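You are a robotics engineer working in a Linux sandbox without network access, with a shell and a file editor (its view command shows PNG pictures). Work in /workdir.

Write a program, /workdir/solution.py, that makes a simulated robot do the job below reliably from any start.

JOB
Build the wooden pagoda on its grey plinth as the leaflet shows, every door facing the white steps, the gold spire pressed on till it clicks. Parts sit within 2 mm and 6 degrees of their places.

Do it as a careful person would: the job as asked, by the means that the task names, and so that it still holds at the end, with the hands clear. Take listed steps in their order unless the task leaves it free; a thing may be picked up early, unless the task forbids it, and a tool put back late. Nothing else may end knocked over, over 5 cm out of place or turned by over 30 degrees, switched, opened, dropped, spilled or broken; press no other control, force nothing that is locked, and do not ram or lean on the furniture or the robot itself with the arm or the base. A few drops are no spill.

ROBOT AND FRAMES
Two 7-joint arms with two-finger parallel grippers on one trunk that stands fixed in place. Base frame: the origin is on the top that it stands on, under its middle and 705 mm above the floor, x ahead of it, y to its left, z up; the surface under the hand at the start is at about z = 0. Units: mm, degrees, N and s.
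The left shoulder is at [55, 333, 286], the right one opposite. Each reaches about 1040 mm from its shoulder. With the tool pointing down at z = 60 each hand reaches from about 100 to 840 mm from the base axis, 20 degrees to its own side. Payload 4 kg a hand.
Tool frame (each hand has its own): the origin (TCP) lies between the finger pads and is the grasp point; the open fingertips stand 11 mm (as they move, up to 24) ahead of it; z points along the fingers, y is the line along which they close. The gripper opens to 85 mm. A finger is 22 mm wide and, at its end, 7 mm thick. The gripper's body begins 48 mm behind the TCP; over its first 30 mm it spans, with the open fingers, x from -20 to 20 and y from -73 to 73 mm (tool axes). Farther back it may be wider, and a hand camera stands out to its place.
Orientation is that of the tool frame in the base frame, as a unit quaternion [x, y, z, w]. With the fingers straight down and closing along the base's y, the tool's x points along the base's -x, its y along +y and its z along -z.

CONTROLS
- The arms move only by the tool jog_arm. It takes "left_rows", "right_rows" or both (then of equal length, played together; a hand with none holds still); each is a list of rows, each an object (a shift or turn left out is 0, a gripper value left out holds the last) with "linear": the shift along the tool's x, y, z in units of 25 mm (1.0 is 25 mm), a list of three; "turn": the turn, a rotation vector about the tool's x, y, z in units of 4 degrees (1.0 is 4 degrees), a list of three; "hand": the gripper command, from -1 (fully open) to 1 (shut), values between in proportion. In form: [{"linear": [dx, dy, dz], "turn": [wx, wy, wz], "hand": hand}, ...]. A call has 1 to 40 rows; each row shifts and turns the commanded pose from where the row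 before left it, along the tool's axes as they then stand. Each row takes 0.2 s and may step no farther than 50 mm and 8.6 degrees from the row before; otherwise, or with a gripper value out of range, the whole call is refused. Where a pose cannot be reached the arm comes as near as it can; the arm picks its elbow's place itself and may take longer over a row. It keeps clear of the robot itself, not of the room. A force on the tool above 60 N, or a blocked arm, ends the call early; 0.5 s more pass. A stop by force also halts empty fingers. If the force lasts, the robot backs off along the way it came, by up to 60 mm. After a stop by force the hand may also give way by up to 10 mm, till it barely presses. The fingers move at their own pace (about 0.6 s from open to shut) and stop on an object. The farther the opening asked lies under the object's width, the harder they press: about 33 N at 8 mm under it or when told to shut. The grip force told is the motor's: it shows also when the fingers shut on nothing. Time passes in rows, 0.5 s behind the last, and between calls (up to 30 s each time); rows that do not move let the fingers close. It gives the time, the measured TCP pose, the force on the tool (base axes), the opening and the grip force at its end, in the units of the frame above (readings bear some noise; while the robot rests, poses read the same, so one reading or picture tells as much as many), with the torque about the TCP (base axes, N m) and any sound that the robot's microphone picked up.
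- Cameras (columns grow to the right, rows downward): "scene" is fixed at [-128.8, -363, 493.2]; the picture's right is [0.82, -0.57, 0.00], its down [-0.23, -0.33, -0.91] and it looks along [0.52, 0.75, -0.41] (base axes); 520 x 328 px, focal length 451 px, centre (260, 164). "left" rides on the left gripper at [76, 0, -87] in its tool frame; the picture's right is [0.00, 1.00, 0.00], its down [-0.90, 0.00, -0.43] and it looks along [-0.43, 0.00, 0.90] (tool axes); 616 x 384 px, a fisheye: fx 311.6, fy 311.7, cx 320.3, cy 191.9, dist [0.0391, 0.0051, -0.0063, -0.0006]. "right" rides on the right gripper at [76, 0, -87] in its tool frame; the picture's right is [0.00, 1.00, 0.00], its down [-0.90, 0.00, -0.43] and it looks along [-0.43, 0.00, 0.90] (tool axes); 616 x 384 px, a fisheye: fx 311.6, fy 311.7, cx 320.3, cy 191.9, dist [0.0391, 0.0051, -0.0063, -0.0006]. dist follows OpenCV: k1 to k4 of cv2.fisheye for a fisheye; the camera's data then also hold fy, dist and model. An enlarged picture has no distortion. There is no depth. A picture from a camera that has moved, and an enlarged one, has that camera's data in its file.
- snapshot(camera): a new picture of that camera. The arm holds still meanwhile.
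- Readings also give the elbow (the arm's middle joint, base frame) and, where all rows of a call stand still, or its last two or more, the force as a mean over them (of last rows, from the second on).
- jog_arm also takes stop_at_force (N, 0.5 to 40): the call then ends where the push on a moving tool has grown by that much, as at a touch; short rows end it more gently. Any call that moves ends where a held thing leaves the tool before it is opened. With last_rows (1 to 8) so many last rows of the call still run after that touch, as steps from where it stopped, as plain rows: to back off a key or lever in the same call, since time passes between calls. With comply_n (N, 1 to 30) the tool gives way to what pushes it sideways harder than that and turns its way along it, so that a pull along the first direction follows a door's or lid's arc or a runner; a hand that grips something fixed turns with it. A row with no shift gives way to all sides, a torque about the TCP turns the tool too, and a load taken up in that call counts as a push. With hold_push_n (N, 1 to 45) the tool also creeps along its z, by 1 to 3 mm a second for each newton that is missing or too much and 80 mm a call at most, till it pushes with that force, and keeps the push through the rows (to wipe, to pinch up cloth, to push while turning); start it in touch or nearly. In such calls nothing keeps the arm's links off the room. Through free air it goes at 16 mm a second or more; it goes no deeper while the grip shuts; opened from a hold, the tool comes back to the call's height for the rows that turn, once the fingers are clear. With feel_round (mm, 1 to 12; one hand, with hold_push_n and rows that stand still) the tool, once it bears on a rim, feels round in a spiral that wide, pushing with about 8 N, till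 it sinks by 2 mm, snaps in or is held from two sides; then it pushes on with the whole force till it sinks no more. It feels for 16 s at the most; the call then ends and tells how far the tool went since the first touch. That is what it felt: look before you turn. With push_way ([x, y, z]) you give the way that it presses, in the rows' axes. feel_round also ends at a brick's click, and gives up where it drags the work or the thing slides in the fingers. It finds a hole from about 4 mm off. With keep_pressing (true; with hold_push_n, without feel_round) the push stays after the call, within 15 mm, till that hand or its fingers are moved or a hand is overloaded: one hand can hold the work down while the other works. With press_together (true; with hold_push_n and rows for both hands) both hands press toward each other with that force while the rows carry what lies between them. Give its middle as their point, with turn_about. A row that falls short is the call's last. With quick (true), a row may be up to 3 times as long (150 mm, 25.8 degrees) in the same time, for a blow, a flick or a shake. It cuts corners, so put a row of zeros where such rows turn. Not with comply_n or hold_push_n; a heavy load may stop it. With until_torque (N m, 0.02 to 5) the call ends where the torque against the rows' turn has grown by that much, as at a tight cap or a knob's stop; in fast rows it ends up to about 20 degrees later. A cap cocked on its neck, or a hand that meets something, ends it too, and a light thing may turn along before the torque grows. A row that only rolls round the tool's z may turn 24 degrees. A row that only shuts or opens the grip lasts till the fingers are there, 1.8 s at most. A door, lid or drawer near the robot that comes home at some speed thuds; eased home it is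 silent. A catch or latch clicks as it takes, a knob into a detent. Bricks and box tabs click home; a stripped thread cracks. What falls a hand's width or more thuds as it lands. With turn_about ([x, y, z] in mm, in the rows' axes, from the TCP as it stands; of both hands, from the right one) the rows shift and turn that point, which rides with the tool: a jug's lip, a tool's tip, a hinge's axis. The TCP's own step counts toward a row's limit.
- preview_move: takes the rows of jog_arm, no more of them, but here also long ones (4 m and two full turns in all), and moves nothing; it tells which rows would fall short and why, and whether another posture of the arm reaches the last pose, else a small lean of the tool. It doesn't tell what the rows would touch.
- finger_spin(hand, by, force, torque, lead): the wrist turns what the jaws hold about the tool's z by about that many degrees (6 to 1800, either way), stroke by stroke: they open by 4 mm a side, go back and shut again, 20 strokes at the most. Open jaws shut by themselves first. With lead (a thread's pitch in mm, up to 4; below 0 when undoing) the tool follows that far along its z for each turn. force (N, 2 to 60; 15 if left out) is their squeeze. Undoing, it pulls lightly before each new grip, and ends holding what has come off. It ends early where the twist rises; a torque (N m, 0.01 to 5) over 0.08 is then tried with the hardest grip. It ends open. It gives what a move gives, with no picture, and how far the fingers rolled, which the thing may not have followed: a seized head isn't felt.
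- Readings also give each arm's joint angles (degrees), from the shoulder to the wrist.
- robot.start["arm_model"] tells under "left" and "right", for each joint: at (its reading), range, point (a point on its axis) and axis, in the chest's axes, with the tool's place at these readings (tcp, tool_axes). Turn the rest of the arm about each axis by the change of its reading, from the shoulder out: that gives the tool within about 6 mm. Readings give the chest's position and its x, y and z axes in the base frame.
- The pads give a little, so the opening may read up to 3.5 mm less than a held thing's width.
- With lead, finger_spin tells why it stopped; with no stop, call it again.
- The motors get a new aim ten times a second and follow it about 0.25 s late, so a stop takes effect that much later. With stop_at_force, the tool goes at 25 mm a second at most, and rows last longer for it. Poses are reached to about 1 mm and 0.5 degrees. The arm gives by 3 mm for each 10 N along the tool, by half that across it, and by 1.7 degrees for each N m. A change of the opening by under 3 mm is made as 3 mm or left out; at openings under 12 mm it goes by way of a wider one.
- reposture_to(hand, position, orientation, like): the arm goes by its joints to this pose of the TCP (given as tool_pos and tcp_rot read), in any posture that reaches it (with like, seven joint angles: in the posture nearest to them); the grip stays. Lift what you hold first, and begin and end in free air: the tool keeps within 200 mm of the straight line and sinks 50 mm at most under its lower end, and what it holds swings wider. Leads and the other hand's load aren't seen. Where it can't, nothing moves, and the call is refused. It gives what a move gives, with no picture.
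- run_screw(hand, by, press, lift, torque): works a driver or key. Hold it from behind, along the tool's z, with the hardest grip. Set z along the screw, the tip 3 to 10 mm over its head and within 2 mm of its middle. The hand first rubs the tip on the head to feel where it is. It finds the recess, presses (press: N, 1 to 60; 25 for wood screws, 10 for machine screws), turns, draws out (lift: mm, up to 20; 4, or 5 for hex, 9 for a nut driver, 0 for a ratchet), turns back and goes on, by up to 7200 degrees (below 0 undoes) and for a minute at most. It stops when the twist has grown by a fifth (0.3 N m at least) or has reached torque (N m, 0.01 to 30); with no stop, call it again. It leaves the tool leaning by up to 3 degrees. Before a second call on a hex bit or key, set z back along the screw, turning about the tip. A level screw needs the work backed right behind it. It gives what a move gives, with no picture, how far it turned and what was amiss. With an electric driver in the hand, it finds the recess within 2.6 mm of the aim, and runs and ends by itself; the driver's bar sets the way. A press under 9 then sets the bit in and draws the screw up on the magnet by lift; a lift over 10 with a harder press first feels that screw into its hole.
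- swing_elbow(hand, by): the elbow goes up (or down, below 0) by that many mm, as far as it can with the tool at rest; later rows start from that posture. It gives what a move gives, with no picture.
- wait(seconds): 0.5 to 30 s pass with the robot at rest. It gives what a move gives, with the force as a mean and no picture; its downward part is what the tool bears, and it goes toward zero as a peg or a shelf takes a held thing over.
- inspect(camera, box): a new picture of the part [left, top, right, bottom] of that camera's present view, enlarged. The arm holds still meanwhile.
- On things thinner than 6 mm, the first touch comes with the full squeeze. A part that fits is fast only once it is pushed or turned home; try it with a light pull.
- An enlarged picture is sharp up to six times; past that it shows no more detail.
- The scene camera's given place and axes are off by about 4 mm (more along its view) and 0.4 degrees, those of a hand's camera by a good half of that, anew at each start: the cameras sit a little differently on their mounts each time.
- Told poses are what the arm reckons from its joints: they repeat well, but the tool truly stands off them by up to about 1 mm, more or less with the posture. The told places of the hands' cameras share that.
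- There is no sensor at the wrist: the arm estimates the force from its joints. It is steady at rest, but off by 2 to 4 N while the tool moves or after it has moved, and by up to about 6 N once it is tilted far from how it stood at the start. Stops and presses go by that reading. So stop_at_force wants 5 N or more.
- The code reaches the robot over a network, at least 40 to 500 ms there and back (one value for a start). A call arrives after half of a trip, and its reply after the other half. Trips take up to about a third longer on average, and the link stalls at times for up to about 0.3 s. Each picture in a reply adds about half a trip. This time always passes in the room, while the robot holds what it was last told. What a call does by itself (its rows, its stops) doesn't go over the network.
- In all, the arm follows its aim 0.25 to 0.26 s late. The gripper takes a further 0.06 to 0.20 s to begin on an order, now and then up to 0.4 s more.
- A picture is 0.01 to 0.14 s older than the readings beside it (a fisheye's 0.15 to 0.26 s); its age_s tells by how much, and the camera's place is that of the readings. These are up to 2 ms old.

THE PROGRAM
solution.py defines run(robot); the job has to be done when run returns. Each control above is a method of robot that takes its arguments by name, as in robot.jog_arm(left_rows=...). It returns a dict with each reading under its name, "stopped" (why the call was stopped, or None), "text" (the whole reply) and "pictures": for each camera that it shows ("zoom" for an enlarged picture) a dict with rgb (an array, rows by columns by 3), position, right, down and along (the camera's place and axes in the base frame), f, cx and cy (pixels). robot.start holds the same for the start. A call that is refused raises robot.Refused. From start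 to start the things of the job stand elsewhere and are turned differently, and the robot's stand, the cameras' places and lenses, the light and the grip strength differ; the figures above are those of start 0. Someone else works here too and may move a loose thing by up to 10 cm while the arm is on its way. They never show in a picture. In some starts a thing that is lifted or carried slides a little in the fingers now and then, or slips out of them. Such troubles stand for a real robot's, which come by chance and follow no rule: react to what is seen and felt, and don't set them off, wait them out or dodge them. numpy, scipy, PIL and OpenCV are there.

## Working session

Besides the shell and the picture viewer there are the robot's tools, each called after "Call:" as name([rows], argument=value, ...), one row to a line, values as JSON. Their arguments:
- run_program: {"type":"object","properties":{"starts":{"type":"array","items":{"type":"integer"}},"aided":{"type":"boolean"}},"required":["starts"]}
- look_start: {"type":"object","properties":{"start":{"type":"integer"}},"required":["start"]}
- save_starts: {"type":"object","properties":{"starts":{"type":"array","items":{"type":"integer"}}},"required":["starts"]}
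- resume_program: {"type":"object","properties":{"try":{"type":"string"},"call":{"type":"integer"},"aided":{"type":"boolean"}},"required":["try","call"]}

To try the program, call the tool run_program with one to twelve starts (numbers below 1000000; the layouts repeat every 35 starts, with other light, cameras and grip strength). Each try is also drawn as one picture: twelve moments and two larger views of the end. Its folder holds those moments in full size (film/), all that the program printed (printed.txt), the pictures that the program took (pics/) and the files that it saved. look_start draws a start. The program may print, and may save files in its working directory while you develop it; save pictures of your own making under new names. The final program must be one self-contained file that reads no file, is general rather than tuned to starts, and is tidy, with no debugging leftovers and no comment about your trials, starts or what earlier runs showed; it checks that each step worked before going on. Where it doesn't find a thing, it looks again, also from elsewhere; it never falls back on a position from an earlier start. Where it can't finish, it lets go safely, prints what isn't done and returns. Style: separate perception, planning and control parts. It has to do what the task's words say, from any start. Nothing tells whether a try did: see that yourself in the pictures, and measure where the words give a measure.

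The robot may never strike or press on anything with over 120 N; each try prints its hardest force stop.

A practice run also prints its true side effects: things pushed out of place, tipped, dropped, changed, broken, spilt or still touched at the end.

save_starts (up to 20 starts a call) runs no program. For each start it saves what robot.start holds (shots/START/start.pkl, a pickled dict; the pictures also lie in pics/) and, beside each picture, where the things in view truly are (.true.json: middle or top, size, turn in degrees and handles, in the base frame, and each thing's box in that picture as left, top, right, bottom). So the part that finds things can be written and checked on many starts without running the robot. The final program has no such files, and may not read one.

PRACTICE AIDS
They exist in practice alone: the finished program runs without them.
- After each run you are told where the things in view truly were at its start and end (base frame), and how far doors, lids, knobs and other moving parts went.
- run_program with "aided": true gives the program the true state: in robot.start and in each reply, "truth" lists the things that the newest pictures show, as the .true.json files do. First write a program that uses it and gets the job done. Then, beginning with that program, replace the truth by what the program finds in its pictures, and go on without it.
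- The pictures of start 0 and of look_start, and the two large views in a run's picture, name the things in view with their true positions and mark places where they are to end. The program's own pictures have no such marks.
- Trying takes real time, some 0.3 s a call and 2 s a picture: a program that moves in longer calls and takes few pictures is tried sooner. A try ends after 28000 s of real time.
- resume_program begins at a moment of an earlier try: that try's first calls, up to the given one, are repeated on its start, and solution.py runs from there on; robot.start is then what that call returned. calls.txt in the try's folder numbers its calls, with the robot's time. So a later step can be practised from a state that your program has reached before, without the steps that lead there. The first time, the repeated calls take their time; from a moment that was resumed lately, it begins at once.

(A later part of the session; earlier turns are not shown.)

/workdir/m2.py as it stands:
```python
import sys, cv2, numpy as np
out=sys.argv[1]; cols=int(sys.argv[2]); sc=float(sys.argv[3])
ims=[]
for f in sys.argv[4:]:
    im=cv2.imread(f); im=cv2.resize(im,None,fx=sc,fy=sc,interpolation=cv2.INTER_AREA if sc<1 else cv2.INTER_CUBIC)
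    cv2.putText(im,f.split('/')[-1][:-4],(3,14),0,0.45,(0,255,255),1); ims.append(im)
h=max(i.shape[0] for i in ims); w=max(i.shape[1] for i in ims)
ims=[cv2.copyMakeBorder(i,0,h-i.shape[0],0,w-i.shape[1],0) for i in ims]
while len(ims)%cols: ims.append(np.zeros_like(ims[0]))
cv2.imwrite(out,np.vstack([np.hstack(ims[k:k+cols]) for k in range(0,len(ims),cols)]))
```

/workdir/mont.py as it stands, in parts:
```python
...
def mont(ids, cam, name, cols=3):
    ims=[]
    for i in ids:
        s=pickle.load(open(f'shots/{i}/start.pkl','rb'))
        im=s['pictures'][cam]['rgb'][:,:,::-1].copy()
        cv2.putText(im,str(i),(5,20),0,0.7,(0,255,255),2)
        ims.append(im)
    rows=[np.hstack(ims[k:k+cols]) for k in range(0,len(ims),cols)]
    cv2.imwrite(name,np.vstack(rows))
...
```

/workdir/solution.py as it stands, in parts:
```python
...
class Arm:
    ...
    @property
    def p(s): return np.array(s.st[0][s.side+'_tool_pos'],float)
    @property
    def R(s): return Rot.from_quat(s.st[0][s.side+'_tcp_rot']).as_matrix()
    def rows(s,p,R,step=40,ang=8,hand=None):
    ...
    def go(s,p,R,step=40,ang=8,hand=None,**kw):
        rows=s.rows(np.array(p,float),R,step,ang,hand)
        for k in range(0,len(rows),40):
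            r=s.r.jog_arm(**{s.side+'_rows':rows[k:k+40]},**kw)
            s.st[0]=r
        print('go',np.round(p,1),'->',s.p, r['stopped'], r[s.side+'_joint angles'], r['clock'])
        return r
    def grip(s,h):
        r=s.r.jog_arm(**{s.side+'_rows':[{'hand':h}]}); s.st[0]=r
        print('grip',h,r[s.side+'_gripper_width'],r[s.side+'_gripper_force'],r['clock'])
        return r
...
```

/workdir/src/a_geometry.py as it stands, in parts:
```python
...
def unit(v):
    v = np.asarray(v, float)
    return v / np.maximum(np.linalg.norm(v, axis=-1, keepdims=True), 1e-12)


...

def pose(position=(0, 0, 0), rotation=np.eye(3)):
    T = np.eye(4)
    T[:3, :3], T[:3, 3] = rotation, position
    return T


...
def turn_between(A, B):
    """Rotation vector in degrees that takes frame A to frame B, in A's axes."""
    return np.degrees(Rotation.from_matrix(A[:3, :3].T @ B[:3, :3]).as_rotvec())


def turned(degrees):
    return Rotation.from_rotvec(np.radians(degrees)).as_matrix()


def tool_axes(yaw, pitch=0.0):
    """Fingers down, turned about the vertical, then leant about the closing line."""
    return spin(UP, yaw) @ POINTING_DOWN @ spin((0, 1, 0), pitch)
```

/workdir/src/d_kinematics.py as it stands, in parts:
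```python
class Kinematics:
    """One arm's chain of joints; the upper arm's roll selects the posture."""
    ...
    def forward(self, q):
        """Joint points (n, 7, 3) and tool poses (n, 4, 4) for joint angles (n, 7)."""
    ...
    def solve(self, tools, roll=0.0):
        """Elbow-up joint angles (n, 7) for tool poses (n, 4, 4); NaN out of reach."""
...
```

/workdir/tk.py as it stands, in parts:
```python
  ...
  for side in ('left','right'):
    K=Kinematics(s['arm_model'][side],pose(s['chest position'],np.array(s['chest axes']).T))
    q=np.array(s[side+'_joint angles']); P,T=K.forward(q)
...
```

```bash
cd /workdir; cat > exp_common.py <<'E'


class X:
    def __init__(s, robot):
        s.r=robot; s.st=robot.start
        ch=pose(s.st['chest position'],np.array(s.st['chest axes']).T)
        am=robot.start['arm_model']
        s.K={h:Kinematics(am[h],ch) for h in ('left','right')}
    def T(s,h): return pose(s.st[h+'_tool_pos'],Rotation.from_quat(s.st[h+'_tcp_rot']).as_matrix())
    def show(s,h,tag,r):
        s.st=r; print(tag,h,r[h+'_tool_pos'],r[h+'_joint angles'],'F',r[h+'_ft_force'],'w',r[h+'_gripper_width'],r[h+'_gripper_force'],'t',r['clock'],r['stopped'],[ (k,r[k]) for k in r if 'sound' in k or 'heard' in k])
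        return r
    def rep(s,h,T,roll=0):
        q=s.K[h].solve(T,roll)[0]
        print('  want',np.round(T[:3,3],1),np.round(q,1))
        try: r=s.r.reposture_to(hand=h,position=T[:3,3].tolist(),orientation=Rotation.from_matrix(T[:3,:3]).as_quat().tolist(),like=q.tolist())
        except s.r.Refused as e: print('REFUSED',e); return
        return s.show(h,'rep',r)
    def go(s,h,T,step=30,ang=8,hand=None,**kw):
        A=s.T(h); rv=turn_between(A,T); d=T[:3,3]-A[:3,3]
        n=int(max(1,np.ceil(np.linalg.norm(d)/step),np.ceil(np.linalg.norm(rv)/ang)))
        rows=[{'linear':((A[:3,:3]@turned(rv*k/n)).T@d/n/25).tolist(),'turn':(rv/n/4).tolist()} for k in range(n)]
        if hand is not None:
            for r in rows: r['hand']=hand
        return s.show(h,'go',s.r.jog_arm(**{h+'_rows':rows},**kw))
    def grip(s,h,v): return s.show(h,'grip',s.r.jog_arm(**{h+'_rows':[{'hand':v}]}))
    def zoom(s,p,half=36):
        c=s.r.start['pictures']['scene']; d=np.array(p)-c['position']
        u=c['cx']+c['f']*(d@c['right'])/(d@c['along']); v=c['cy']+c['f']*(d@c['down'])/(d@c['along'])
        return s.r.inspect(camera='scene',box=[int(u-half*1.5),int(v-half),int(u+half*1.5),int(v+half)])
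E
cat src/a_geometry.py src/d_kinematics.py exp_common.py > solution.py; cat >> solution.py <<'E'
def run(robot):
    x=X(robot)
    P,T=x.K['left'].forward([0,-15,0,60,0,100,90])
    r=x.rep('left',T[0]); print(r['text'])
    show=np.array([320,-400,335.]); cam=np.array([56.2,-786.7,320.4]); b=np.degrees(np.arctan2(show[1]-cam[1],show[0]-cam[0]))
    for name,p,yaw,z in (('mroof',[351,-274],-5,50),('lstorey',[229,195],75,42),('sroof',[328,177],93,50),('spire',[223,291],80,36)):
        x.rep('right',pose([*p,170],tool_axes(yaw)))
        x.go('right',pose([*p,z],tool_axes(yaw)),hand=-1 if name=='lstorey' else -0.2)
        x.grip('right',1)
        x.go('right',pose([*p,200],tool_axes(yaw)))
        x.rep('right',pose(show,tool_axes(b)))
        x.zoom(show-[0,0,20])
        x.go('right',pose(show,tool_axes(b,60)))
        x.zoom(show+20*tool_axes(b,60)[:,2])
        x.go('right',pose(show,tool_axes(b,0)))
        x.rep('right',pose([*p,200],tool_axes(yaw)))
        x.go('right',pose([*p,z+1],tool_axes(yaw)))
        x.grip('right',-0.6)
        x.go('right',pose([*p,200],tool_axes(yaw)))
    x.zoom([323,-86,17]); x.zoom([229,195,25],24);x.zoom([321,308,25],24)
E
```

```text
(no output)
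```

Call:
run_program(starts=[6], aided=true)

```text
start 6: the program ran to its end; ended at 148 s after 56 calls; force stops 0; side effects: none; picture: runs/006_start6/film.png
truly, at the start (base frame, mm): pagoda plinth middle [323.0, -86.0, 17.0], turned 89.0 degrees; large pagoda storey middle [229.0, 195.0, 28.0], turned -15.0 degrees; large pagoda roof middle [321.0, 308.0, 24.0], turned -89.0 degrees; medium pagoda storey middle [253.0, -230.0, 28.0], turned -174.0 degrees; medium pagoda roof middle [351.0, -274.0, 24.0], turned -95.0 degrees; small pagoda storey middle [249.0, -314.0, 28.0], turned -106.0 degrees; small pagoda roof middle [328.0, 177.0, 24.0], turned -87.0 degrees; pagoda spire middle [223.0, 291.0, 26.0], turned -95.0 degrees; leaflet middle [603.0, -118.0, 133.0], turned -84.0 degrees; teal fish ball middle [478.0, 284.0, 52.0], turned -90.0 degrees; green and orange spiky ball middle [579.0, 269.0, 59.0], turned 11.0 degrees; pink and blue spiky ball middle [535.0, 369.0, 59.0], turned 13.0 degrees; wooden play tray middle [307.0, -272.0, 7.0], turned -92.0 degrees; clear scalloped dish middle [531.0, 308.0, 15.0], turned -90.0 degrees; grey plush raccoon middle [719.0, 226.0, 90.0]; yellow stacking ring middle [500.0, -425.0, 61.0], turned -90.0 degrees
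truly, at the end (base frame, mm): pagoda plinth middle [323.0, -86.0, 17.0], turned 89.0 degrees; large pagoda storey middle [229.0, 196.0, 28.0], turned -15.0 degrees; large pagoda roof middle [321.0, 308.0, 24.0], turned -89.0 degrees; medium pagoda storey middle [253.0, -230.0, 28.0], turned -174.0 degrees; medium pagoda roof middle [351.0, -274.0, 24.0], turned -96.0 degrees; small pagoda storey middle [249.0, -314.0, 28.0], turned -106.0 degrees; small pagoda roof middle [331.0, 207.0, 24.0], turned -86.0 degrees; pagoda spire middle [223.0, 290.0, 26.0], turned -95.0 degrees; wooden play tray middle [284.0, 246.0, 7.0], turned -95.0 degrees; teal fish ball middle [478.0, 284.0, 52.0], turned -90.0 degrees; curtain middle [532.0, 544.0, 681.0], its own corners [[800.0, 584.0, 9.0], [304.0, 438.0, 9.0], [340.0, 454.0, 1655.0], [793.0, 585.0, 1655.0]], 2% lying open; pink and blue spiky ball middle [535.0, 369.0, 59.0], turned 13.0 degrees; clear scalloped dish middle [531.0, 308.0, 15.0], turned -90.0 degrees; green and orange spiky ball middle [579.0, 269.0, 59.0], turned 11.0 degrees
truly, parts that move: shape sorter lid turns from 0 (shut) to 115 (open) degrees: -0 at the start, -0 to -0 on the way, -0 at the end
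 -5.7, 1.4, 106.7, 0.0, 78.7, -108.6] F [-0.6, 0.7, -1.1] w 0.0 19.0 t 105.4 None []
go right [320.8, -399.4, 335.5] [11.6, 26.0, -12.1, 98.6, 33.5, 110.4, -154.0] F [0.0, -1.6, -1.6] w 0.0 18.0 t 108.1 None []
go right [320.1, -399.8, 334.7] [-14.1, -5.4, 0.8, 106.5, 0.4, 78.8, -109.5] F [0.6, -0.3, -2.1] w 0.0 18.5 t 110.7 None []
  want [328. 177. 200.] [  62.1   40.6    0.    67.2    0.    72.2 -149.1]
rep right [327.8, 177.1, 199.6] [62.7, 40.7, 1.1, 66.9, -0.6, 72.5, -148.9] F [0.6, -1.3, -1.2] w 0.0 18.6 t 115.0 None []
go right [328.0, 177.1, 50.9] [63.0, 50.5, 1.8, 77.4, -1.6, 52.0, -147.7] F [-0.6, -0.9, -0.4] w 0.0 18.6 t 116.7 None []
grip right [328.1, 177.1, 51.4] [63.0, 50.4, 1.8, 77.4, -1.6, 52.0, -147.8] F [-0.4, -2.2, 0.0] w 68.0 0.0 t 118.2 None []
go right [328.3, 176.8, 200.5] [62.4, 40.6, 1.3, 66.9, -1.2, 72.5, -147.9] F [0.0, 0.6, -2.2] w 68.0 0.0 t 119.8 None []
  want [223. 291. 170.] [  75.2   52.5    0.    49.     0.    78.5 -175.2]
rep right [222.7, 290.7, 169.6] [76.1, 52.6, 2.3, 48.8, -1.7, 78.8, -174.6] F [-0.1, -0.1, -0.2] w 68.0 0.1 t 122.1 None []
go right [223.0, 291.9, 36.3] [79.4, 60.2, 10.4, 58.5, -10.4, 61.9, -169.1] F [-0.9, -0.9, -0.1] w 51.2 0.1 t 123.8 None []
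grip right [223.1, 291.6, 36.8] [79.4, 60.1, 10.4, 58.6, -10.4, 61.9, -169.1] F [-1.3, -0.6, -0.1] w 20.0 22.8 t 125.1 None []
go right [223.8, 291.0, 199.5] [79.2, 51.9, 12.1, 45.0, -9.7, 84.1, -170.8] F [0.8, -0.6, -0.8] w 20.0 22.7 t 127.0 None []
  want [ 320. -400.  335.] [ -15.3   -5.4    0.   106.5    0.    78.9 -109. ]
rep right [319.3, -400.4, 335.1] [-13.7, -5.4, 1.6, 106.4, 0.1, 79.1, -109.1] F [-0.6, -0.2, -1.4] w 20.0 22.9 t 132.0 None []
go right [321.1, -398.8, 335.3] [10.7, 26.3, -13.6, 98.5, 33.7, 110.8, -154.8] F [0.3, 0.5, -0.5] w 20.0 23.2 t 134.7 None []
go right [319.4, -400.8, 334.9] [-15.9, -5.5, -0.1, 106.6, -0.2, 78.8, -108.4] F [-0.7, 0.1, -1.1] w 20.0 22.6 t 137.4 None []
  want [223. 291. 200.] [  75.2   51.6    0.    45.3    0.    83.1 -175.2]
rep right [222.4, 291.5, 200.2] [75.0, 51.6, -0.8, 45.3, 0.7, 83.0, -175.7] F [0.5, -0.3, -0.6] w 20.0 23.0 t 142.2 None []
go right [223.6, 290.2, 37.2] [79.6, 60.2, 10.7, 58.5, -10.5, 62.3, -169.3] F [-0.2, 0.6, -1.3] w 20.0 22.9 t 144.1 None []
grip right [223.1, 290.2, 36.9] [79.6, 60.2, 10.7, 58.5, -10.5, 62.2, -169.3] F [0.1, 0.7, -1.4] w 68.5 0.1 t 145.6 None []
go right [223.5, 290.7, 200.2] [79.4, 51.6, 12.3, 45.7, -9.7, 83.5, -170.4] F [1.3, -0.1, 0.1] w 68.5 0.1 t 147.6 None []
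```

```bash
cd /workdir/runs/006_start6; grep -v want printed.txt | cut -c1-170| grep -E "^(rep|go|grip|REF)" | head -30; cd pics; ls *zoom.png; python3 /workdir/m2.py /workdir/v/a.png 3 1.1 $(ls *zoom.png | sed -n '1,4p;7,11p')
```

```text
rep left [350.8, 328.7, 661.3] [1.1, -15.0, 0.3, 59.9, 0.6, 100.1, 89.5] F [-0.3, 2.5, -2.5] w 85.3 0.0 t 3.9 None []
rep right [351.2, -274.1, 169.8] [10.4, 10.1, 0.1, 124.5, -0.4, 45.5, 165.1] F [-0.3, 0.9, -0.4] w 85.3 0.0 t 6.8 None []
go right [350.9, -274.6, 49.8] [5.6, 28.2, -6.4, 133.7, 9.8, 18.4, 154.6] F [0.0, 1.5, -0.5] w 51.2 0.0 t 8.3 None []
grip right [351.0, -274.8, 50.3] [5.6, 28.0, -6.4, 133.8, 9.7, 18.3, 154.7] F [-0.1, 1.2, -0.4] w 30.0 22.7 t 9.8 None []
go right [351.3, -272.9, 199.8] [-1.4, 7.4, -14.0, 120.9, 2.6, 52.0, 161.1] F [0.8, 0.6, -3.1] w 30.0 23.4 t 11.5 None []
rep right [320.5, -399.5, 334.5] [-11.8, -5.4, 3.0, 106.5, 0.4, 78.8, -109.4] F [0.6, 0.1, -0.9] w 30.0 22.9 t 25.9 None []
go right [320.3, -399.8, 335.9] [10.8, 25.9, -13.1, 98.6, 33.6, 110.5, -154.7] F [-0.4, -1.1, -1.6] w 30.0 23.0 t 28.6 None []
go right [319.3, -400.7, 335.1] [-15.8, -5.3, 0.1, 106.3, -0.3, 79.1, -108.0] F [-0.4, 0.2, -0.3] w 30.0 22.8 t 31.1 None []
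rep right [351.5, -273.8, 199.9] [7.4, 6.9, -3.9, 121.3, 1.0, 51.9, 163.3] F [-0.1, 0.4, -0.5] w 30.0 22.6 t 45.7 None []
go right [350.1, -273.2, 51.2] [5.2, 28.0, -7.2, 133.6, 10.1, 18.8, 154.0] F [0.0, -0.2, 0.0] w 30.0 23.0 t 47.4 None []
grip right [350.4, -273.3, 51.0] [4.8, 28.2, -7.4, 133.4, 9.8, 19.1, 154.2] F [0.9, -0.7, 0.2] w 68.0 0.1 t 48.7 None []
go right [350.8, -274.1, 200.8] [-3.3, 7.3, -15.1, 121.0, 2.0, 52.0, 161.9] F [0.4, 0.5, -1.6] w 68.0 0.1 t 50.4 None []
rep right [229.3, 194.8, 170.0] [75.0, 39.2, 5.7, 75.7, -4.1, 65.3, -174.1] F [1.7, 0.4, -0.6] w 68.0 0.0 t 68.2 None []
go right [228.9, 195.0, 41.1] [81.8, 49.9, 17.5, 83.1, -17.6, 50.0, -163.4] F [0.1, -0.1, -0.6] w 85.3 0.0 t 69.9 None []
grip right [229.3, 195.1, 41.9] [81.8, 49.8, 17.5, 83.2, -17.6, 49.9, -163.4] F [0.2, -0.1, -1.0] w 56.0 23.1 t 71.7 None []
go right [227.8, 194.1, 199.6] [83.8, 38.2, 21.3, 73.8, -13.6, 70.4, -167.1] F [0.6, -0.5, -0.8] w 56.0 22.7 t 73.6 None []
rep right [320.1, -400.2, 335.1] [-12.1, -5.6, 3.0, 106.6, 0.2, 78.7, -109.1] F [1.4, 0.6, -2.2] w 56.0 23.2 t 78.8 None []
go right [320.8, -399.6, 335.1] [10.8, 26.1, -13.4, 98.7, 33.8, 110.6, -154.8] F [-0.3, 0.9, -3.7] w 56.0 22.3 t 81.6 None []
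go right [318.8, -400.4, 335.1] [-16.0, -5.4, -0.1, 106.4, -0.3, 79.2, -108.6] F [0.6, 0.2, -1.0] w 56.0 22.3 t 84.3 None []
rep right [228.8, 195.2, 199.4] [74.3, 37.7, 4.2, 72.8, -2.6, 69.7, -175.3] F [0.9, -0.5, -1.1] w 56.0 22.5 t 89.1 None []
go right [229.4, 195.1, 43.3] [82.1, 49.7, 17.8, 83.2, -17.6, 50.0, -163.9] F [-0.3, 0.9, 0.4] w 56.0 23.1 t 91.0 None []
grip right [229.1, 194.9, 43.2] [82.0, 49.6, 17.7, 83.2, -17.5, 50.0, -163.5] F [-0.3, 0.9, -0.4] w 68.5 0.2 t 92.3 None []
go right [229.0, 194.5, 200.7] [83.3, 38.0, 21.1, 73.8, -14.0, 70.4, -166.8] F [-0.2, -0.8, -1.5] w 68.5 0.0 t 94.3 None []
rep right [328.3, 177.5, 170.3] [61.6, 42.2, -0.6, 69.8, 0.2, 68.0, -149.2] F [0.7, -1.7, -1.0] w 68.5 0.1 t 96.1 None []
go right [328.8, 176.3, 49.3] [62.4, 50.7, 0.6, 77.2, -0.2, 52.1, -148.7] F [0.5, 1.1, 0.0] w 51.2 0.0 t 97.9 None []
grip right [327.9, 176.5, 49.4] [62.4, 50.7, 0.6, 77.3, -0.2, 52.1, -148.7] F [0.9, 0.5, -0.3] w 0.0 18.5 t 99.2 None []
go right [327.8, 176.3, 200.6] [62.2, 40.5, 0.2, 67.2, 0.2, 72.4, -148.9] F [-0.4, 0.3, -1.9] w 0.0 18.7 t 101.1 None []
rep right [319.8, -400.5, 334.9] [-14.1, -5.7, 1.4, 106.7, 0.0, 78.7, -108.6] F [-0.6, 0.7, -1.1] w 0.0 19.0 t 105.4 None []
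go right [320.8, -399.4, 335.5] [11.6, 26.0, -12.1, 98.6, 33.5, 110.4, -154.0] F [0.0, -1.6, -1.6] w 0.0 18.0 t 108.1 None []
go right [320.1, -399.8, 334.7] [-14.1, -5.4, 0.8, 106.5, 0.4, 78.8, -109.5] F [0.6, -0.3, -2.1] w 0.0 18.5 t 110.7 None []
009_zoom.png
011_zoom.png
027_zoom.png
029_zoom.png
044_zoom.png
046_zoom.png
060_zoom.png
062_zoom.png
069_zoom.png
070_zoom.png
071_zoom.png
```

View /workdir/v/a.png

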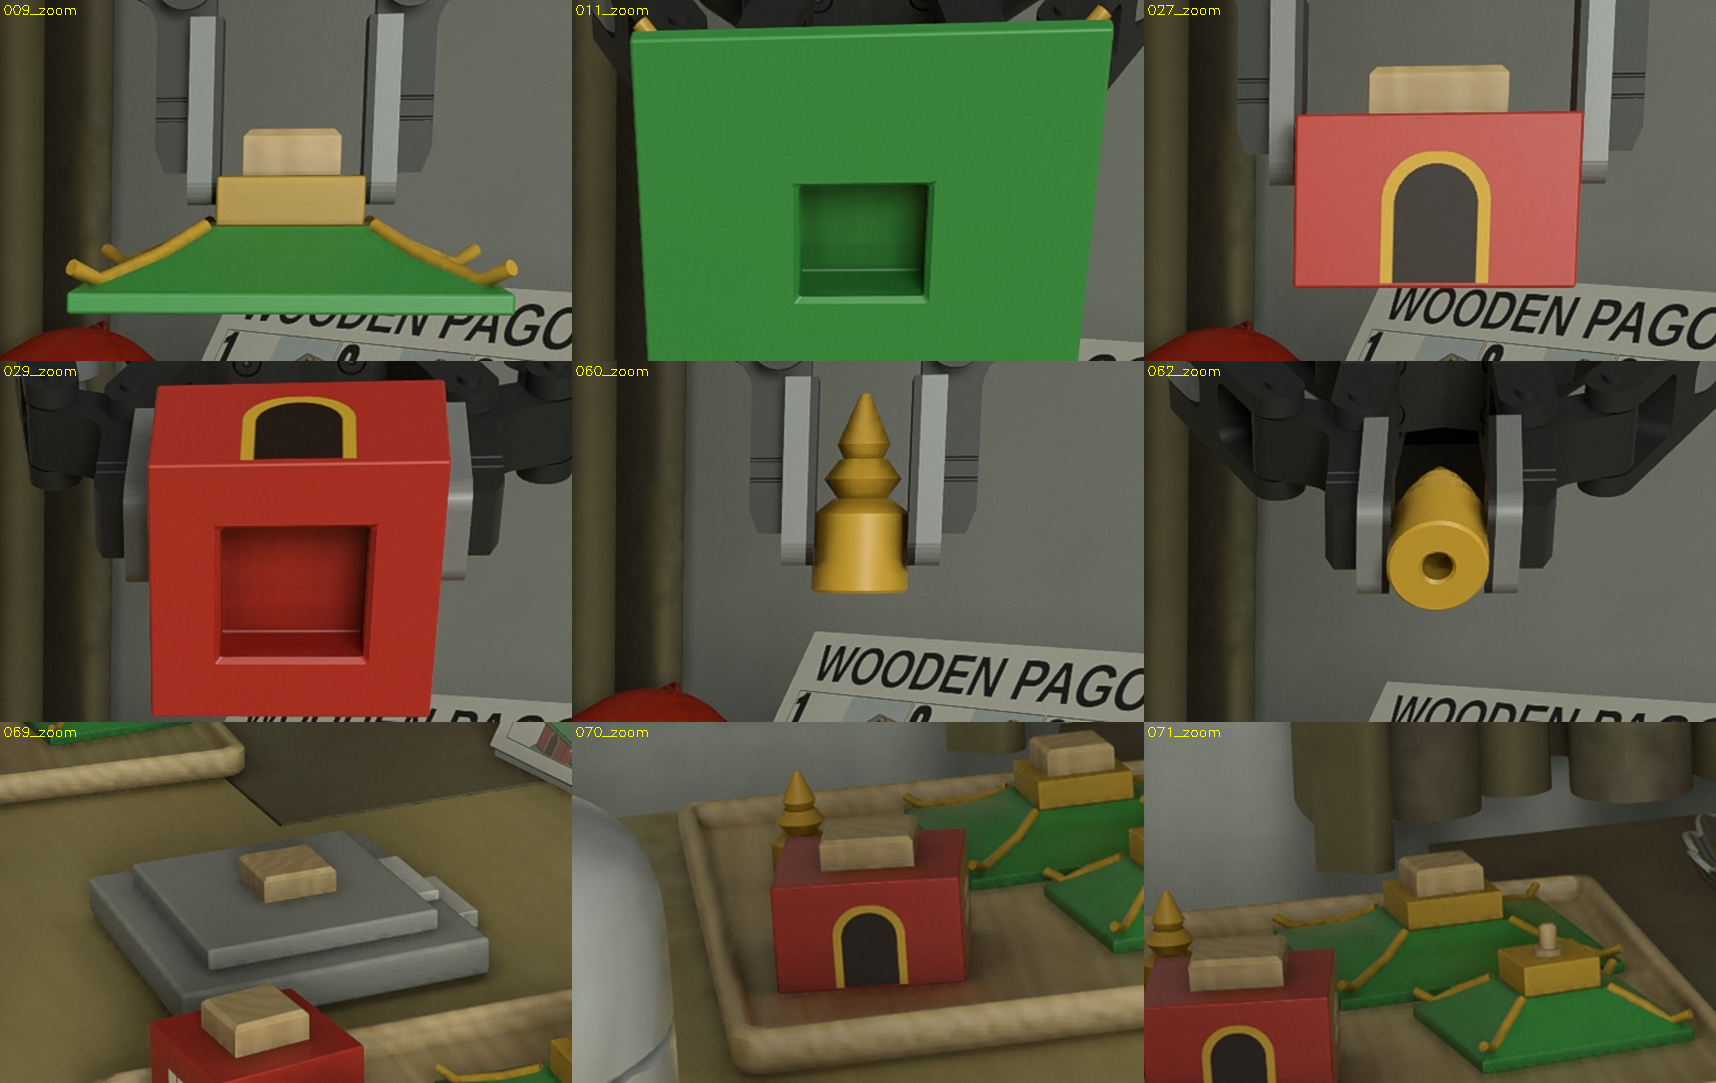

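```bash
cd /workdir; cat > src/c0_picture.py <<'E'


class Picture:
    """A picture with its camera; `shift` corrects the camera's told place."""

    def __init__(self, data, shift=(0, 0, 0)):
        self.rgb = np.asarray(data["rgb"])
        self.height, self.width = self.rgb.shape[:2]
        axes = np.array([data["right"], data["down"], data["along"]], float).T
        self.axes = Rotation.from_matrix(axes).as_matrix()
        self.eye = np.array(data["position"], float) + shift
        self.focal = np.array([data["f"], data.get("fy", data["f"])], float)
        self.centre = np.array([data["cx"], data["cy"]], float) - 0.5
        self.fisheye = np.array(data["dist"], float) if data.get("model") == "fisheye" else None

    def _bent(self, angle):
        return angle * (1 + sum(k * angle ** (2 * i + 2) for i, k in enumerate(self.fisheye)))

    def project(self, points):
        c = (np.asarray(points, float) - self.eye) @ self.axes
        if self.fisheye is None:
            flat = c[..., :2] / np.maximum(c[..., 2:], 1e-3)
        else:
            r = np.maximum(np.linalg.norm(c[..., :2], axis=-1, keepdims=True), 1e-9)
            flat = c[..., :2] / r * self._bent(np.minimum(np.arctan2(r, c[..., 2:]), 1.5))
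        return flat * self.focal + self.centre

    def rays(self, pixels):
        flat = (np.asarray(pixels, float) - self.centre) / self.focal
        if self.fisheye is not None:
            r = np.maximum(np.linalg.norm(flat, axis=-1, keepdims=True), 1e-9)
            angles = np.linspace(0, 1.4, 200)
            flat = flat / r * np.tan(np.interp(r, self._bent(angles), angles))
        return unit(np.concatenate([flat, np.ones_like(flat[..., :1])], -1) @ self.axes.T)

    def on_level(self, pixels, z):
        """Where the pixels' rays meet the level plane at height z."""
        rays = self.rays(pixels)
        return self.eye + rays * (z - self.eye[2]) / np.minimum(rays[..., 2:], -1e-3)

    def inside(self, pixels, border=1.0):
        limit = np.array([self.width, self.height]) - 1 - border
        return ((pixels >= border) & (pixels <= limit)).all(-1)

    def scale(self, point):
        """Pixels per millimetre at a point."""
        offset = np.asarray(point) - self.eye
        return self.focal[0] / (np.linalg.norm(offset) if self.fisheye is not None else abs(offset @ self.axes[:, 2]))
E
cat src/a_geometry.py src/c0_picture.py src/d_kinematics.py exp_common.py > solution.py; cat >> solution.py <<'E'
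def run(robot):
    x=X(robot)
    tr={t['name']:t for t in robot.start['truth']}
    for h,s in (('left',1),('right',-1)):
        x.rep(h,pose([330,300*s,630],tool_axes(180,12)))
    cams={}
    for h in ('left','right'):
        r=robot.snapshot(camera=h); cams[h]=Picture(r['pictures'][h]); tr.update({t['name']:t for t in r['truth']})
        for box in ([60,10,330,270],[310,10,580,270],[170,200,470,340]):
            r=robot.inspect(camera=h,box=box); print(r['text'])
    for n,t in tr.items():
        if 'pagoda' in n:
            h='left' if t['centre'][1]>0 else 'right'
            c=cams[h]; u,v=c.project(t['centre']); k=max(45,t['size'][0]*0.85)*c.scale(t['centre'])
            r=robot.inspect(camera=h,box=[int(u-k),int(v-k),int(u+k),int(v+k)]); print(n,r['text'])
    import json; json.dump(tr,open('truth.json','w'))
E
```

```text
(no output)
```

Call:
run_program(starts=[2,7], aided=true)

```text
start 2: the program ran to its end; ended at 6 s after 18 calls; force stops 0; side effects: none; picture: runs/007_start2/film.png
truly, at the start (base frame, mm): pagoda plinth middle [203.0, 488.0, 17.0], turned -162.0 degrees; large pagoda storey middle [190.0, 712.0, 28.0], turned -14.0 degrees; large pagoda roof middle [280.0, 826.0, 24.0], turned -88.0 degrees; medium pagoda storey middle [199.0, 337.0, 28.0], turned -176.0 degrees; medium pagoda roof middle [296.0, 290.0, 24.0], turned -97.0 degrees; small pagoda storey middle [193.0, 253.0, 28.0], turned -108.0 degrees; small pagoda roof middle [289.0, 695.0, 24.0], turned -86.0 degrees; pagoda spire middle [182.0, 808.0, 26.0], turned -94.0 degrees; yellow stacking ring middle [450.0, 125.0, 61.0], turned -90.0 degrees; orange stacking ring middle [450.0, 125.0, 43.0], turned -90.0 degrees; shape sorter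 lid middle [413.0, -65.0, 89.0], turned to -0.0 degrees (shut 0.0, open 115.0); red stacking ring middle [450.0, 125.0, 25.0], turned -90.0 degrees; ring stacker middle [450.0, 125.0, 72.0], turned -90.0 degrees; shape sorter box middle [415.0, -65.0, 43.0], turned -90.0 degrees; green stacking ring middle [315.0, 135.0, 9.0], turned -90.0 degrees; red cube block middle [280.0, 10.0, 16.0], turned -90.0 degrees
truly, at the end (base frame, mm): pagoda plinth middle [203.0, 488.0, 17.0], turned -162.0 degrees; large pagoda storey middle [190.0, 712.0, 28.0], turned -14.0 degrees; large pagoda roof middle [280.0, 826.0, 24.0], turned -88.0 degrees; medium pagoda storey middle [199.0, 337.0, 28.0], turned -176.0 degrees; medium pagoda roof middle [296.0, 290.0, 24.0], turned -97.0 degrees; small pagoda storey middle [193.0, 253.0, 28.0], turned -108.0 degrees; small pagoda roof middle [289.0, 695.0, 24.0], turned -86.0 degrees; pagoda spire middle [182.0, 808.0, 26.0], turned -94.0 degrees; yellow stacking ring middle [450.0, 125.0, 61.0], turned -90.0 degrees; orange stacking ring middle [450.0, 125.0, 43.0], turned -90.0 degrees; shape sorter lid middle [413.0, -65.0, 89.0], turned to -0.0 degrees (shut 0.0, open 115.0); red stacking ring middle [450.0, 125.0, 25.0], turned -90.0 degrees; ring stacker middle [450.0, 125.0, 72.0], turned -90.0 degrees; shape sorter box middle [415.0, -65.0, 43.0], turned -90.0 degrees; green stacking ring middle [315.0, 135.0, 9.0], turned -90.0 degrees; red cube block middle [280.0, 10.0, 16.0], turned -90.0 degrees
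truly, parts that move: shape sorter lid turns from 0 (shut) to 115 (open) degrees: -0 at the start, -0 to -0 on the way, -0 at the end
  want [330. 300. 630.] [  7.9  -1.4   0.   45.4   2.  124.1  -6.6]
REFUSED it found no way there; nothing moved
  want [ 330. -300.  630.] [  8.   -1.4   0.   45.4   2.  124.1  -6.7]
REFUSED it found no way there; nothing moved
1.56 times; it has an f, cx and cy of its own
1.57 times; it has an f, cx and cy of its own
1.77 times; it has an f, cx and cy of its own
1.56 times; it has an f, cx and cy of its own
1.57 times; it has an f, cx and cy of its own
1.77 times; it has an f, cx and cy of its own
pagoda plinth 3.97 times; it has an f, cx and cy of its own
large pagoda storey 7.37 times; it has an f, cx and cy of its own
large pagoda roof 5.19 times; it has an f, cx and cy of its own
medium pagoda storey 7.37 times; it has an f, cx and cy of its own
medium pagoda roof 5.14 times; it has an f, cx and cy of its own
small pagoda storey 7.30 times; it has an f, cx and cy of its own
small pagoda roof 7.37 times; it has an f, cx and cy of its own
pagoda spire 7.37 times; it has an f, cx and cy of its own

start 7: the program crashed; ended at 2 s after 11 calls; force stops 0; side effects: none; picture: runs/007_start7/film.png
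truly, at the start (base frame, mm): pagoda plinth middle [354.0, -53.0, 17.0], turned -100.0 degrees; large pagoda storey middle [198.0, 206.0, 28.0], turned -29.0 degrees; large pagoda roof middle [315.0, 292.0, 24.0], turned -103.0 degrees; medium pagoda storey middle [270.0, -204.0, 28.0], turned -169.0 degrees; medium pagoda roof middle [372.0, -238.0, 24.0], turned -90.0 degrees; small pagoda storey middle [275.0, -288.0, 28.0], turned -101.0 degrees; small pagoda roof middle [289.0, 164.0, 24.0], turned -101.0 degrees; pagoda spire middle [216.0, 300.0, 26.0], turned -109.0 degrees; teal fish ball middle [478.0, 284.0, 52.0], turned -90.0 degrees; leaflet middle [554.0, -134.0, 133.0], turned -92.0 degrees; green and orange spiky ball middle [579.0, 269.0, 59.0], turned 11.0 degrees; pink and blue spiky ball middle [535.0, 369.0, 59.0], turned 13.0 degrees; clear scalloped dish middle [531.0, 308.0, 15.0], turned -90.0 degrees; wooden play tray middle [263.0, 242.0, 7.0], turned -109.0 degrees; wooden play tray middle [328.0, -240.0, 7.0], turned -87.0 degrees; grey plush raccoon middle [719.0, 226.0, 90.0]
truly, at the end (base frame, mm): pagoda plinth middle [354.0, -53.0, 17.0], turned -100.0 degrees; large pagoda storey middle [198.0, 206.0, 28.0], turned -29.0 degrees; large pagoda roof middle [315.0, 292.0, 24.0], turned -103.0 degrees; medium pagoda storey middle [270.0, -204.0, 28.0], turned -169.0 degrees; medium pagoda roof middle [372.0, -238.0, 24.0], turned -90.0 degrees; small pagoda storey middle [275.0, -288.0, 28.0], turned -101.0 degrees; small pagoda roof middle [289.0, 164.0, 24.0], turned -101.0 degrees; pagoda spire middle [216.0, 300.0, 26.0], turned -109.0 degrees; teal fish ball middle [478.0, 284.0, 52.0], turned -90.0 degrees; leaflet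 middle [554.0, -134.0, 133.0], turned -92.0 degrees; green and orange spiky ball middle [579.0, 269.0, 59.0], turned 11.0 degrees; pink and blue spiky ball middle [535.0, 369.0, 59.0], turned 13.0 degrees; clear scalloped dish middle [531.0, 308.0, 15.0], turned -90.0 degrees; wooden play tray middle [263.0, 242.0, 7.0], turned -109.0 degrees; wooden play tray middle [328.0, -240.0, 7.0], turned -87.0 degrees; grey plush raccoon middle [719.0, 226.0, 90.0]
  want [330. 300. 630.] [  7.9  -1.4   0.   45.4   2.  124.1  -6.6]
REFUSED it found no way there; nothing moved
  want [ 330. -300.  630.] [  8.   -1.4   0.   45.4   2.  124.1  -6.7]
REFUSED it found no way there; nothing moved
1.56 times; it has an f, cx and cy of its own
1.57 times; it has an f, cx and cy of its own
1.77 times; it has an f, cx and cy of its own
1.56 times; it has an f, cx and cy of its own
1.57 times; it has an f, cx and cy of its own
1.77 times; it has an f, cx and cy of its own
Traceback (most recent call last):
  File "solution.py", line 243, in run
    r=robot.inspect(camera=h,box=[int(u-k),int(v-k),int(u+k),int(v+k)]); print(n,r['text'])
Refused: -22 is not a number from 0 to 384
```

```bash
cd /workdir; cat src/a_geometry.py src/c0_picture.py src/d_kinematics.py exp_common.py > solution.py; cat >> solution.py <<'E'
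def run(robot):
    x=X(robot)
    tr={t['name']:t for t in robot.start['truth']}
    for h,s in (('left',1),('right',-1)):
        x.rep(h,pose([330,300*s,565],tool_axes(180,12)))
    cams={}
    for h in ('left','right'):
        r=robot.snapshot(camera=h); cams[h]=Picture(r['pictures'][h]); tr.update({t['name']:t for t in r['truth']})
        for box in ([60,10,330,270],[310,10,580,270],[170,200,470,340]):
            r=robot.inspect(camera=h,box=box)
    for n,t in sorted(tr.items()):
        if 'pagoda' in n:
            h='left' if t['centre'][1]>0 else 'right'
            c=cams[h]; u,v=c.project(t['centre']); k=max(50,t['size'][0]*0.85)*c.scale(t['centre'])
            r=robot.inspect(camera=h,box=[int(u-k),int(v-k),int(u+k),int(v+k)])
    import json; json.dump(tr,open('truth.json','w'))
E
```

```text
(no output)
```

Call:
run_program(starts=[2], aided=true)

```text
start 2: the program ran to its end; ended at 18 s after 18 calls; force stops 0; side effects: none; picture: runs/008_start2/film.png
truly, at the start (base frame, mm): pagoda plinth middle [203.0, 488.0, 17.0], turned -162.0 degrees; large pagoda storey middle [190.0, 712.0, 28.0], turned -14.0 degrees; large pagoda roof middle [280.0, 826.0, 24.0], turned -88.0 degrees; medium pagoda storey middle [199.0, 337.0, 28.0], turned -176.0 degrees; medium pagoda roof middle [296.0, 290.0, 24.0], turned -97.0 degrees; small pagoda storey middle [193.0, 253.0, 28.0], turned -108.0 degrees; small pagoda roof middle [289.0, 695.0, 24.0], turned -86.0 degrees; pagoda spire middle [182.0, 808.0, 26.0], turned -94.0 degrees; yellow stacking ring middle [450.0, 125.0, 61.0], turned -90.0 degrees; orange stacking ring middle [450.0, 125.0, 43.0], turned -90.0 degrees; shape sorter lid middle [413.0, -65.0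, 89.0], turned to -0.0 degrees (shut 0.0, open 115.0); red stacking ring middle [450.0, 125.0, 25.0], turned -90.0 degrees; ring stacker middle [450.0, 125.0, 72.0], turned -90.0 degrees; shape sorter box middle [415.0, -65.0, 43.0], turned -90.0 degrees; green stacking ring middle [315.0, 135.0, 9.0], turned -90.0 degrees; red cube block middle [280.0, 10.0, 16.0], turned -90.0 degrees
truly, at the end (base frame, mm): pagoda plinth middle [203.0, 488.0, 17.0], turned -162.0 degrees; large pagoda storey middle [190.0, 712.0, 28.0], turned -14.0 degrees; large pagoda roof middle [280.0, 826.0, 24.0], turned -88.0 degrees; medium pagoda storey middle [199.0, 337.0, 28.0], turned -176.0 degrees; medium pagoda roof middle [296.0, 290.0, 24.0], turned -97.0 degrees; small pagoda storey middle [193.0, 253.0, 28.0], turned -108.0 degrees; small pagoda roof middle [289.0, 695.0, 24.0], turned -86.0 degrees; pagoda spire middle [182.0, 808.0, 26.0], turned -94.0 degrees; small spray bottle trigger middle [469.0, -460.0, 180.0], turned to -0.0 degrees (shut 0.0, open 20.0)
truly, parts that move: shape sorter lid turns from 0 (shut) to 115 (open) degrees: -0 at the start, -0 to -0 on the way, -0 at the end; small spray bottle trigger turns from 0 (shut) to 20 (open) degrees: -0 at the start, -0 to -0 on the way, -0 at the end
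  want [330. 300. 565.] [  7.9  -8.1   0.   66.4   1.7 109.8  -7.1]
rep left [330.1, 299.7, 565.2] [6.4, -8.1, -1.2, 66.4, 1.5, 109.8, -6.8] F [-0.6, 0.5, -1.9] w 85.2 0.1 t 5.0 None []
  want [ 330. -300.  565.] [  8.   -8.1   0.   66.4   1.8 109.8  -7.2]
rep right [330.1, -300.2, 564.9] [9.0, -8.0, 0.6, 66.2, 2.1, 110.1, -7.5] F [-0.2, 1.0, 0.4] w 85.2 0.0 t 13.0 None []
```

```bash
cd /workdir/runs/008_start2; ls . pics | tr '\n' ' '; cd pics;  python3 /workdir/m2.py /workdir/v/a.png 4 0.7 $(ls *.png | grep -v 000_)
```

```text
.: calls.txt film film.png pics printed.txt solution.py truth.json  pics: 000_left.json 000_left.png 000_right.json 000_right.png 000_scene.json 000_scene.png 004_left.json 004_left.png 005_zoom.json 005_zoom.png 006_zoom.json 006_zoom.png 007_zoom.json 007_zoom.png 008_right.json 008_right.png 009_zoom.json 009_zoom.png 010_zoom.json 010_zoom.png 011_zoom.json 011_zoom.png 012_zoom.json 012_zoom.png 013_zoom.json 013_zoom.png 014_zoom.json 014_zoom.png 015_zoom.json 015_zoom.png 016_zoom.json 016_zoom.png 017_zoom.json 017_zoom.png 018_zoom.json 018_zoom.png 019_zoom.json 019_zoom.png 
```

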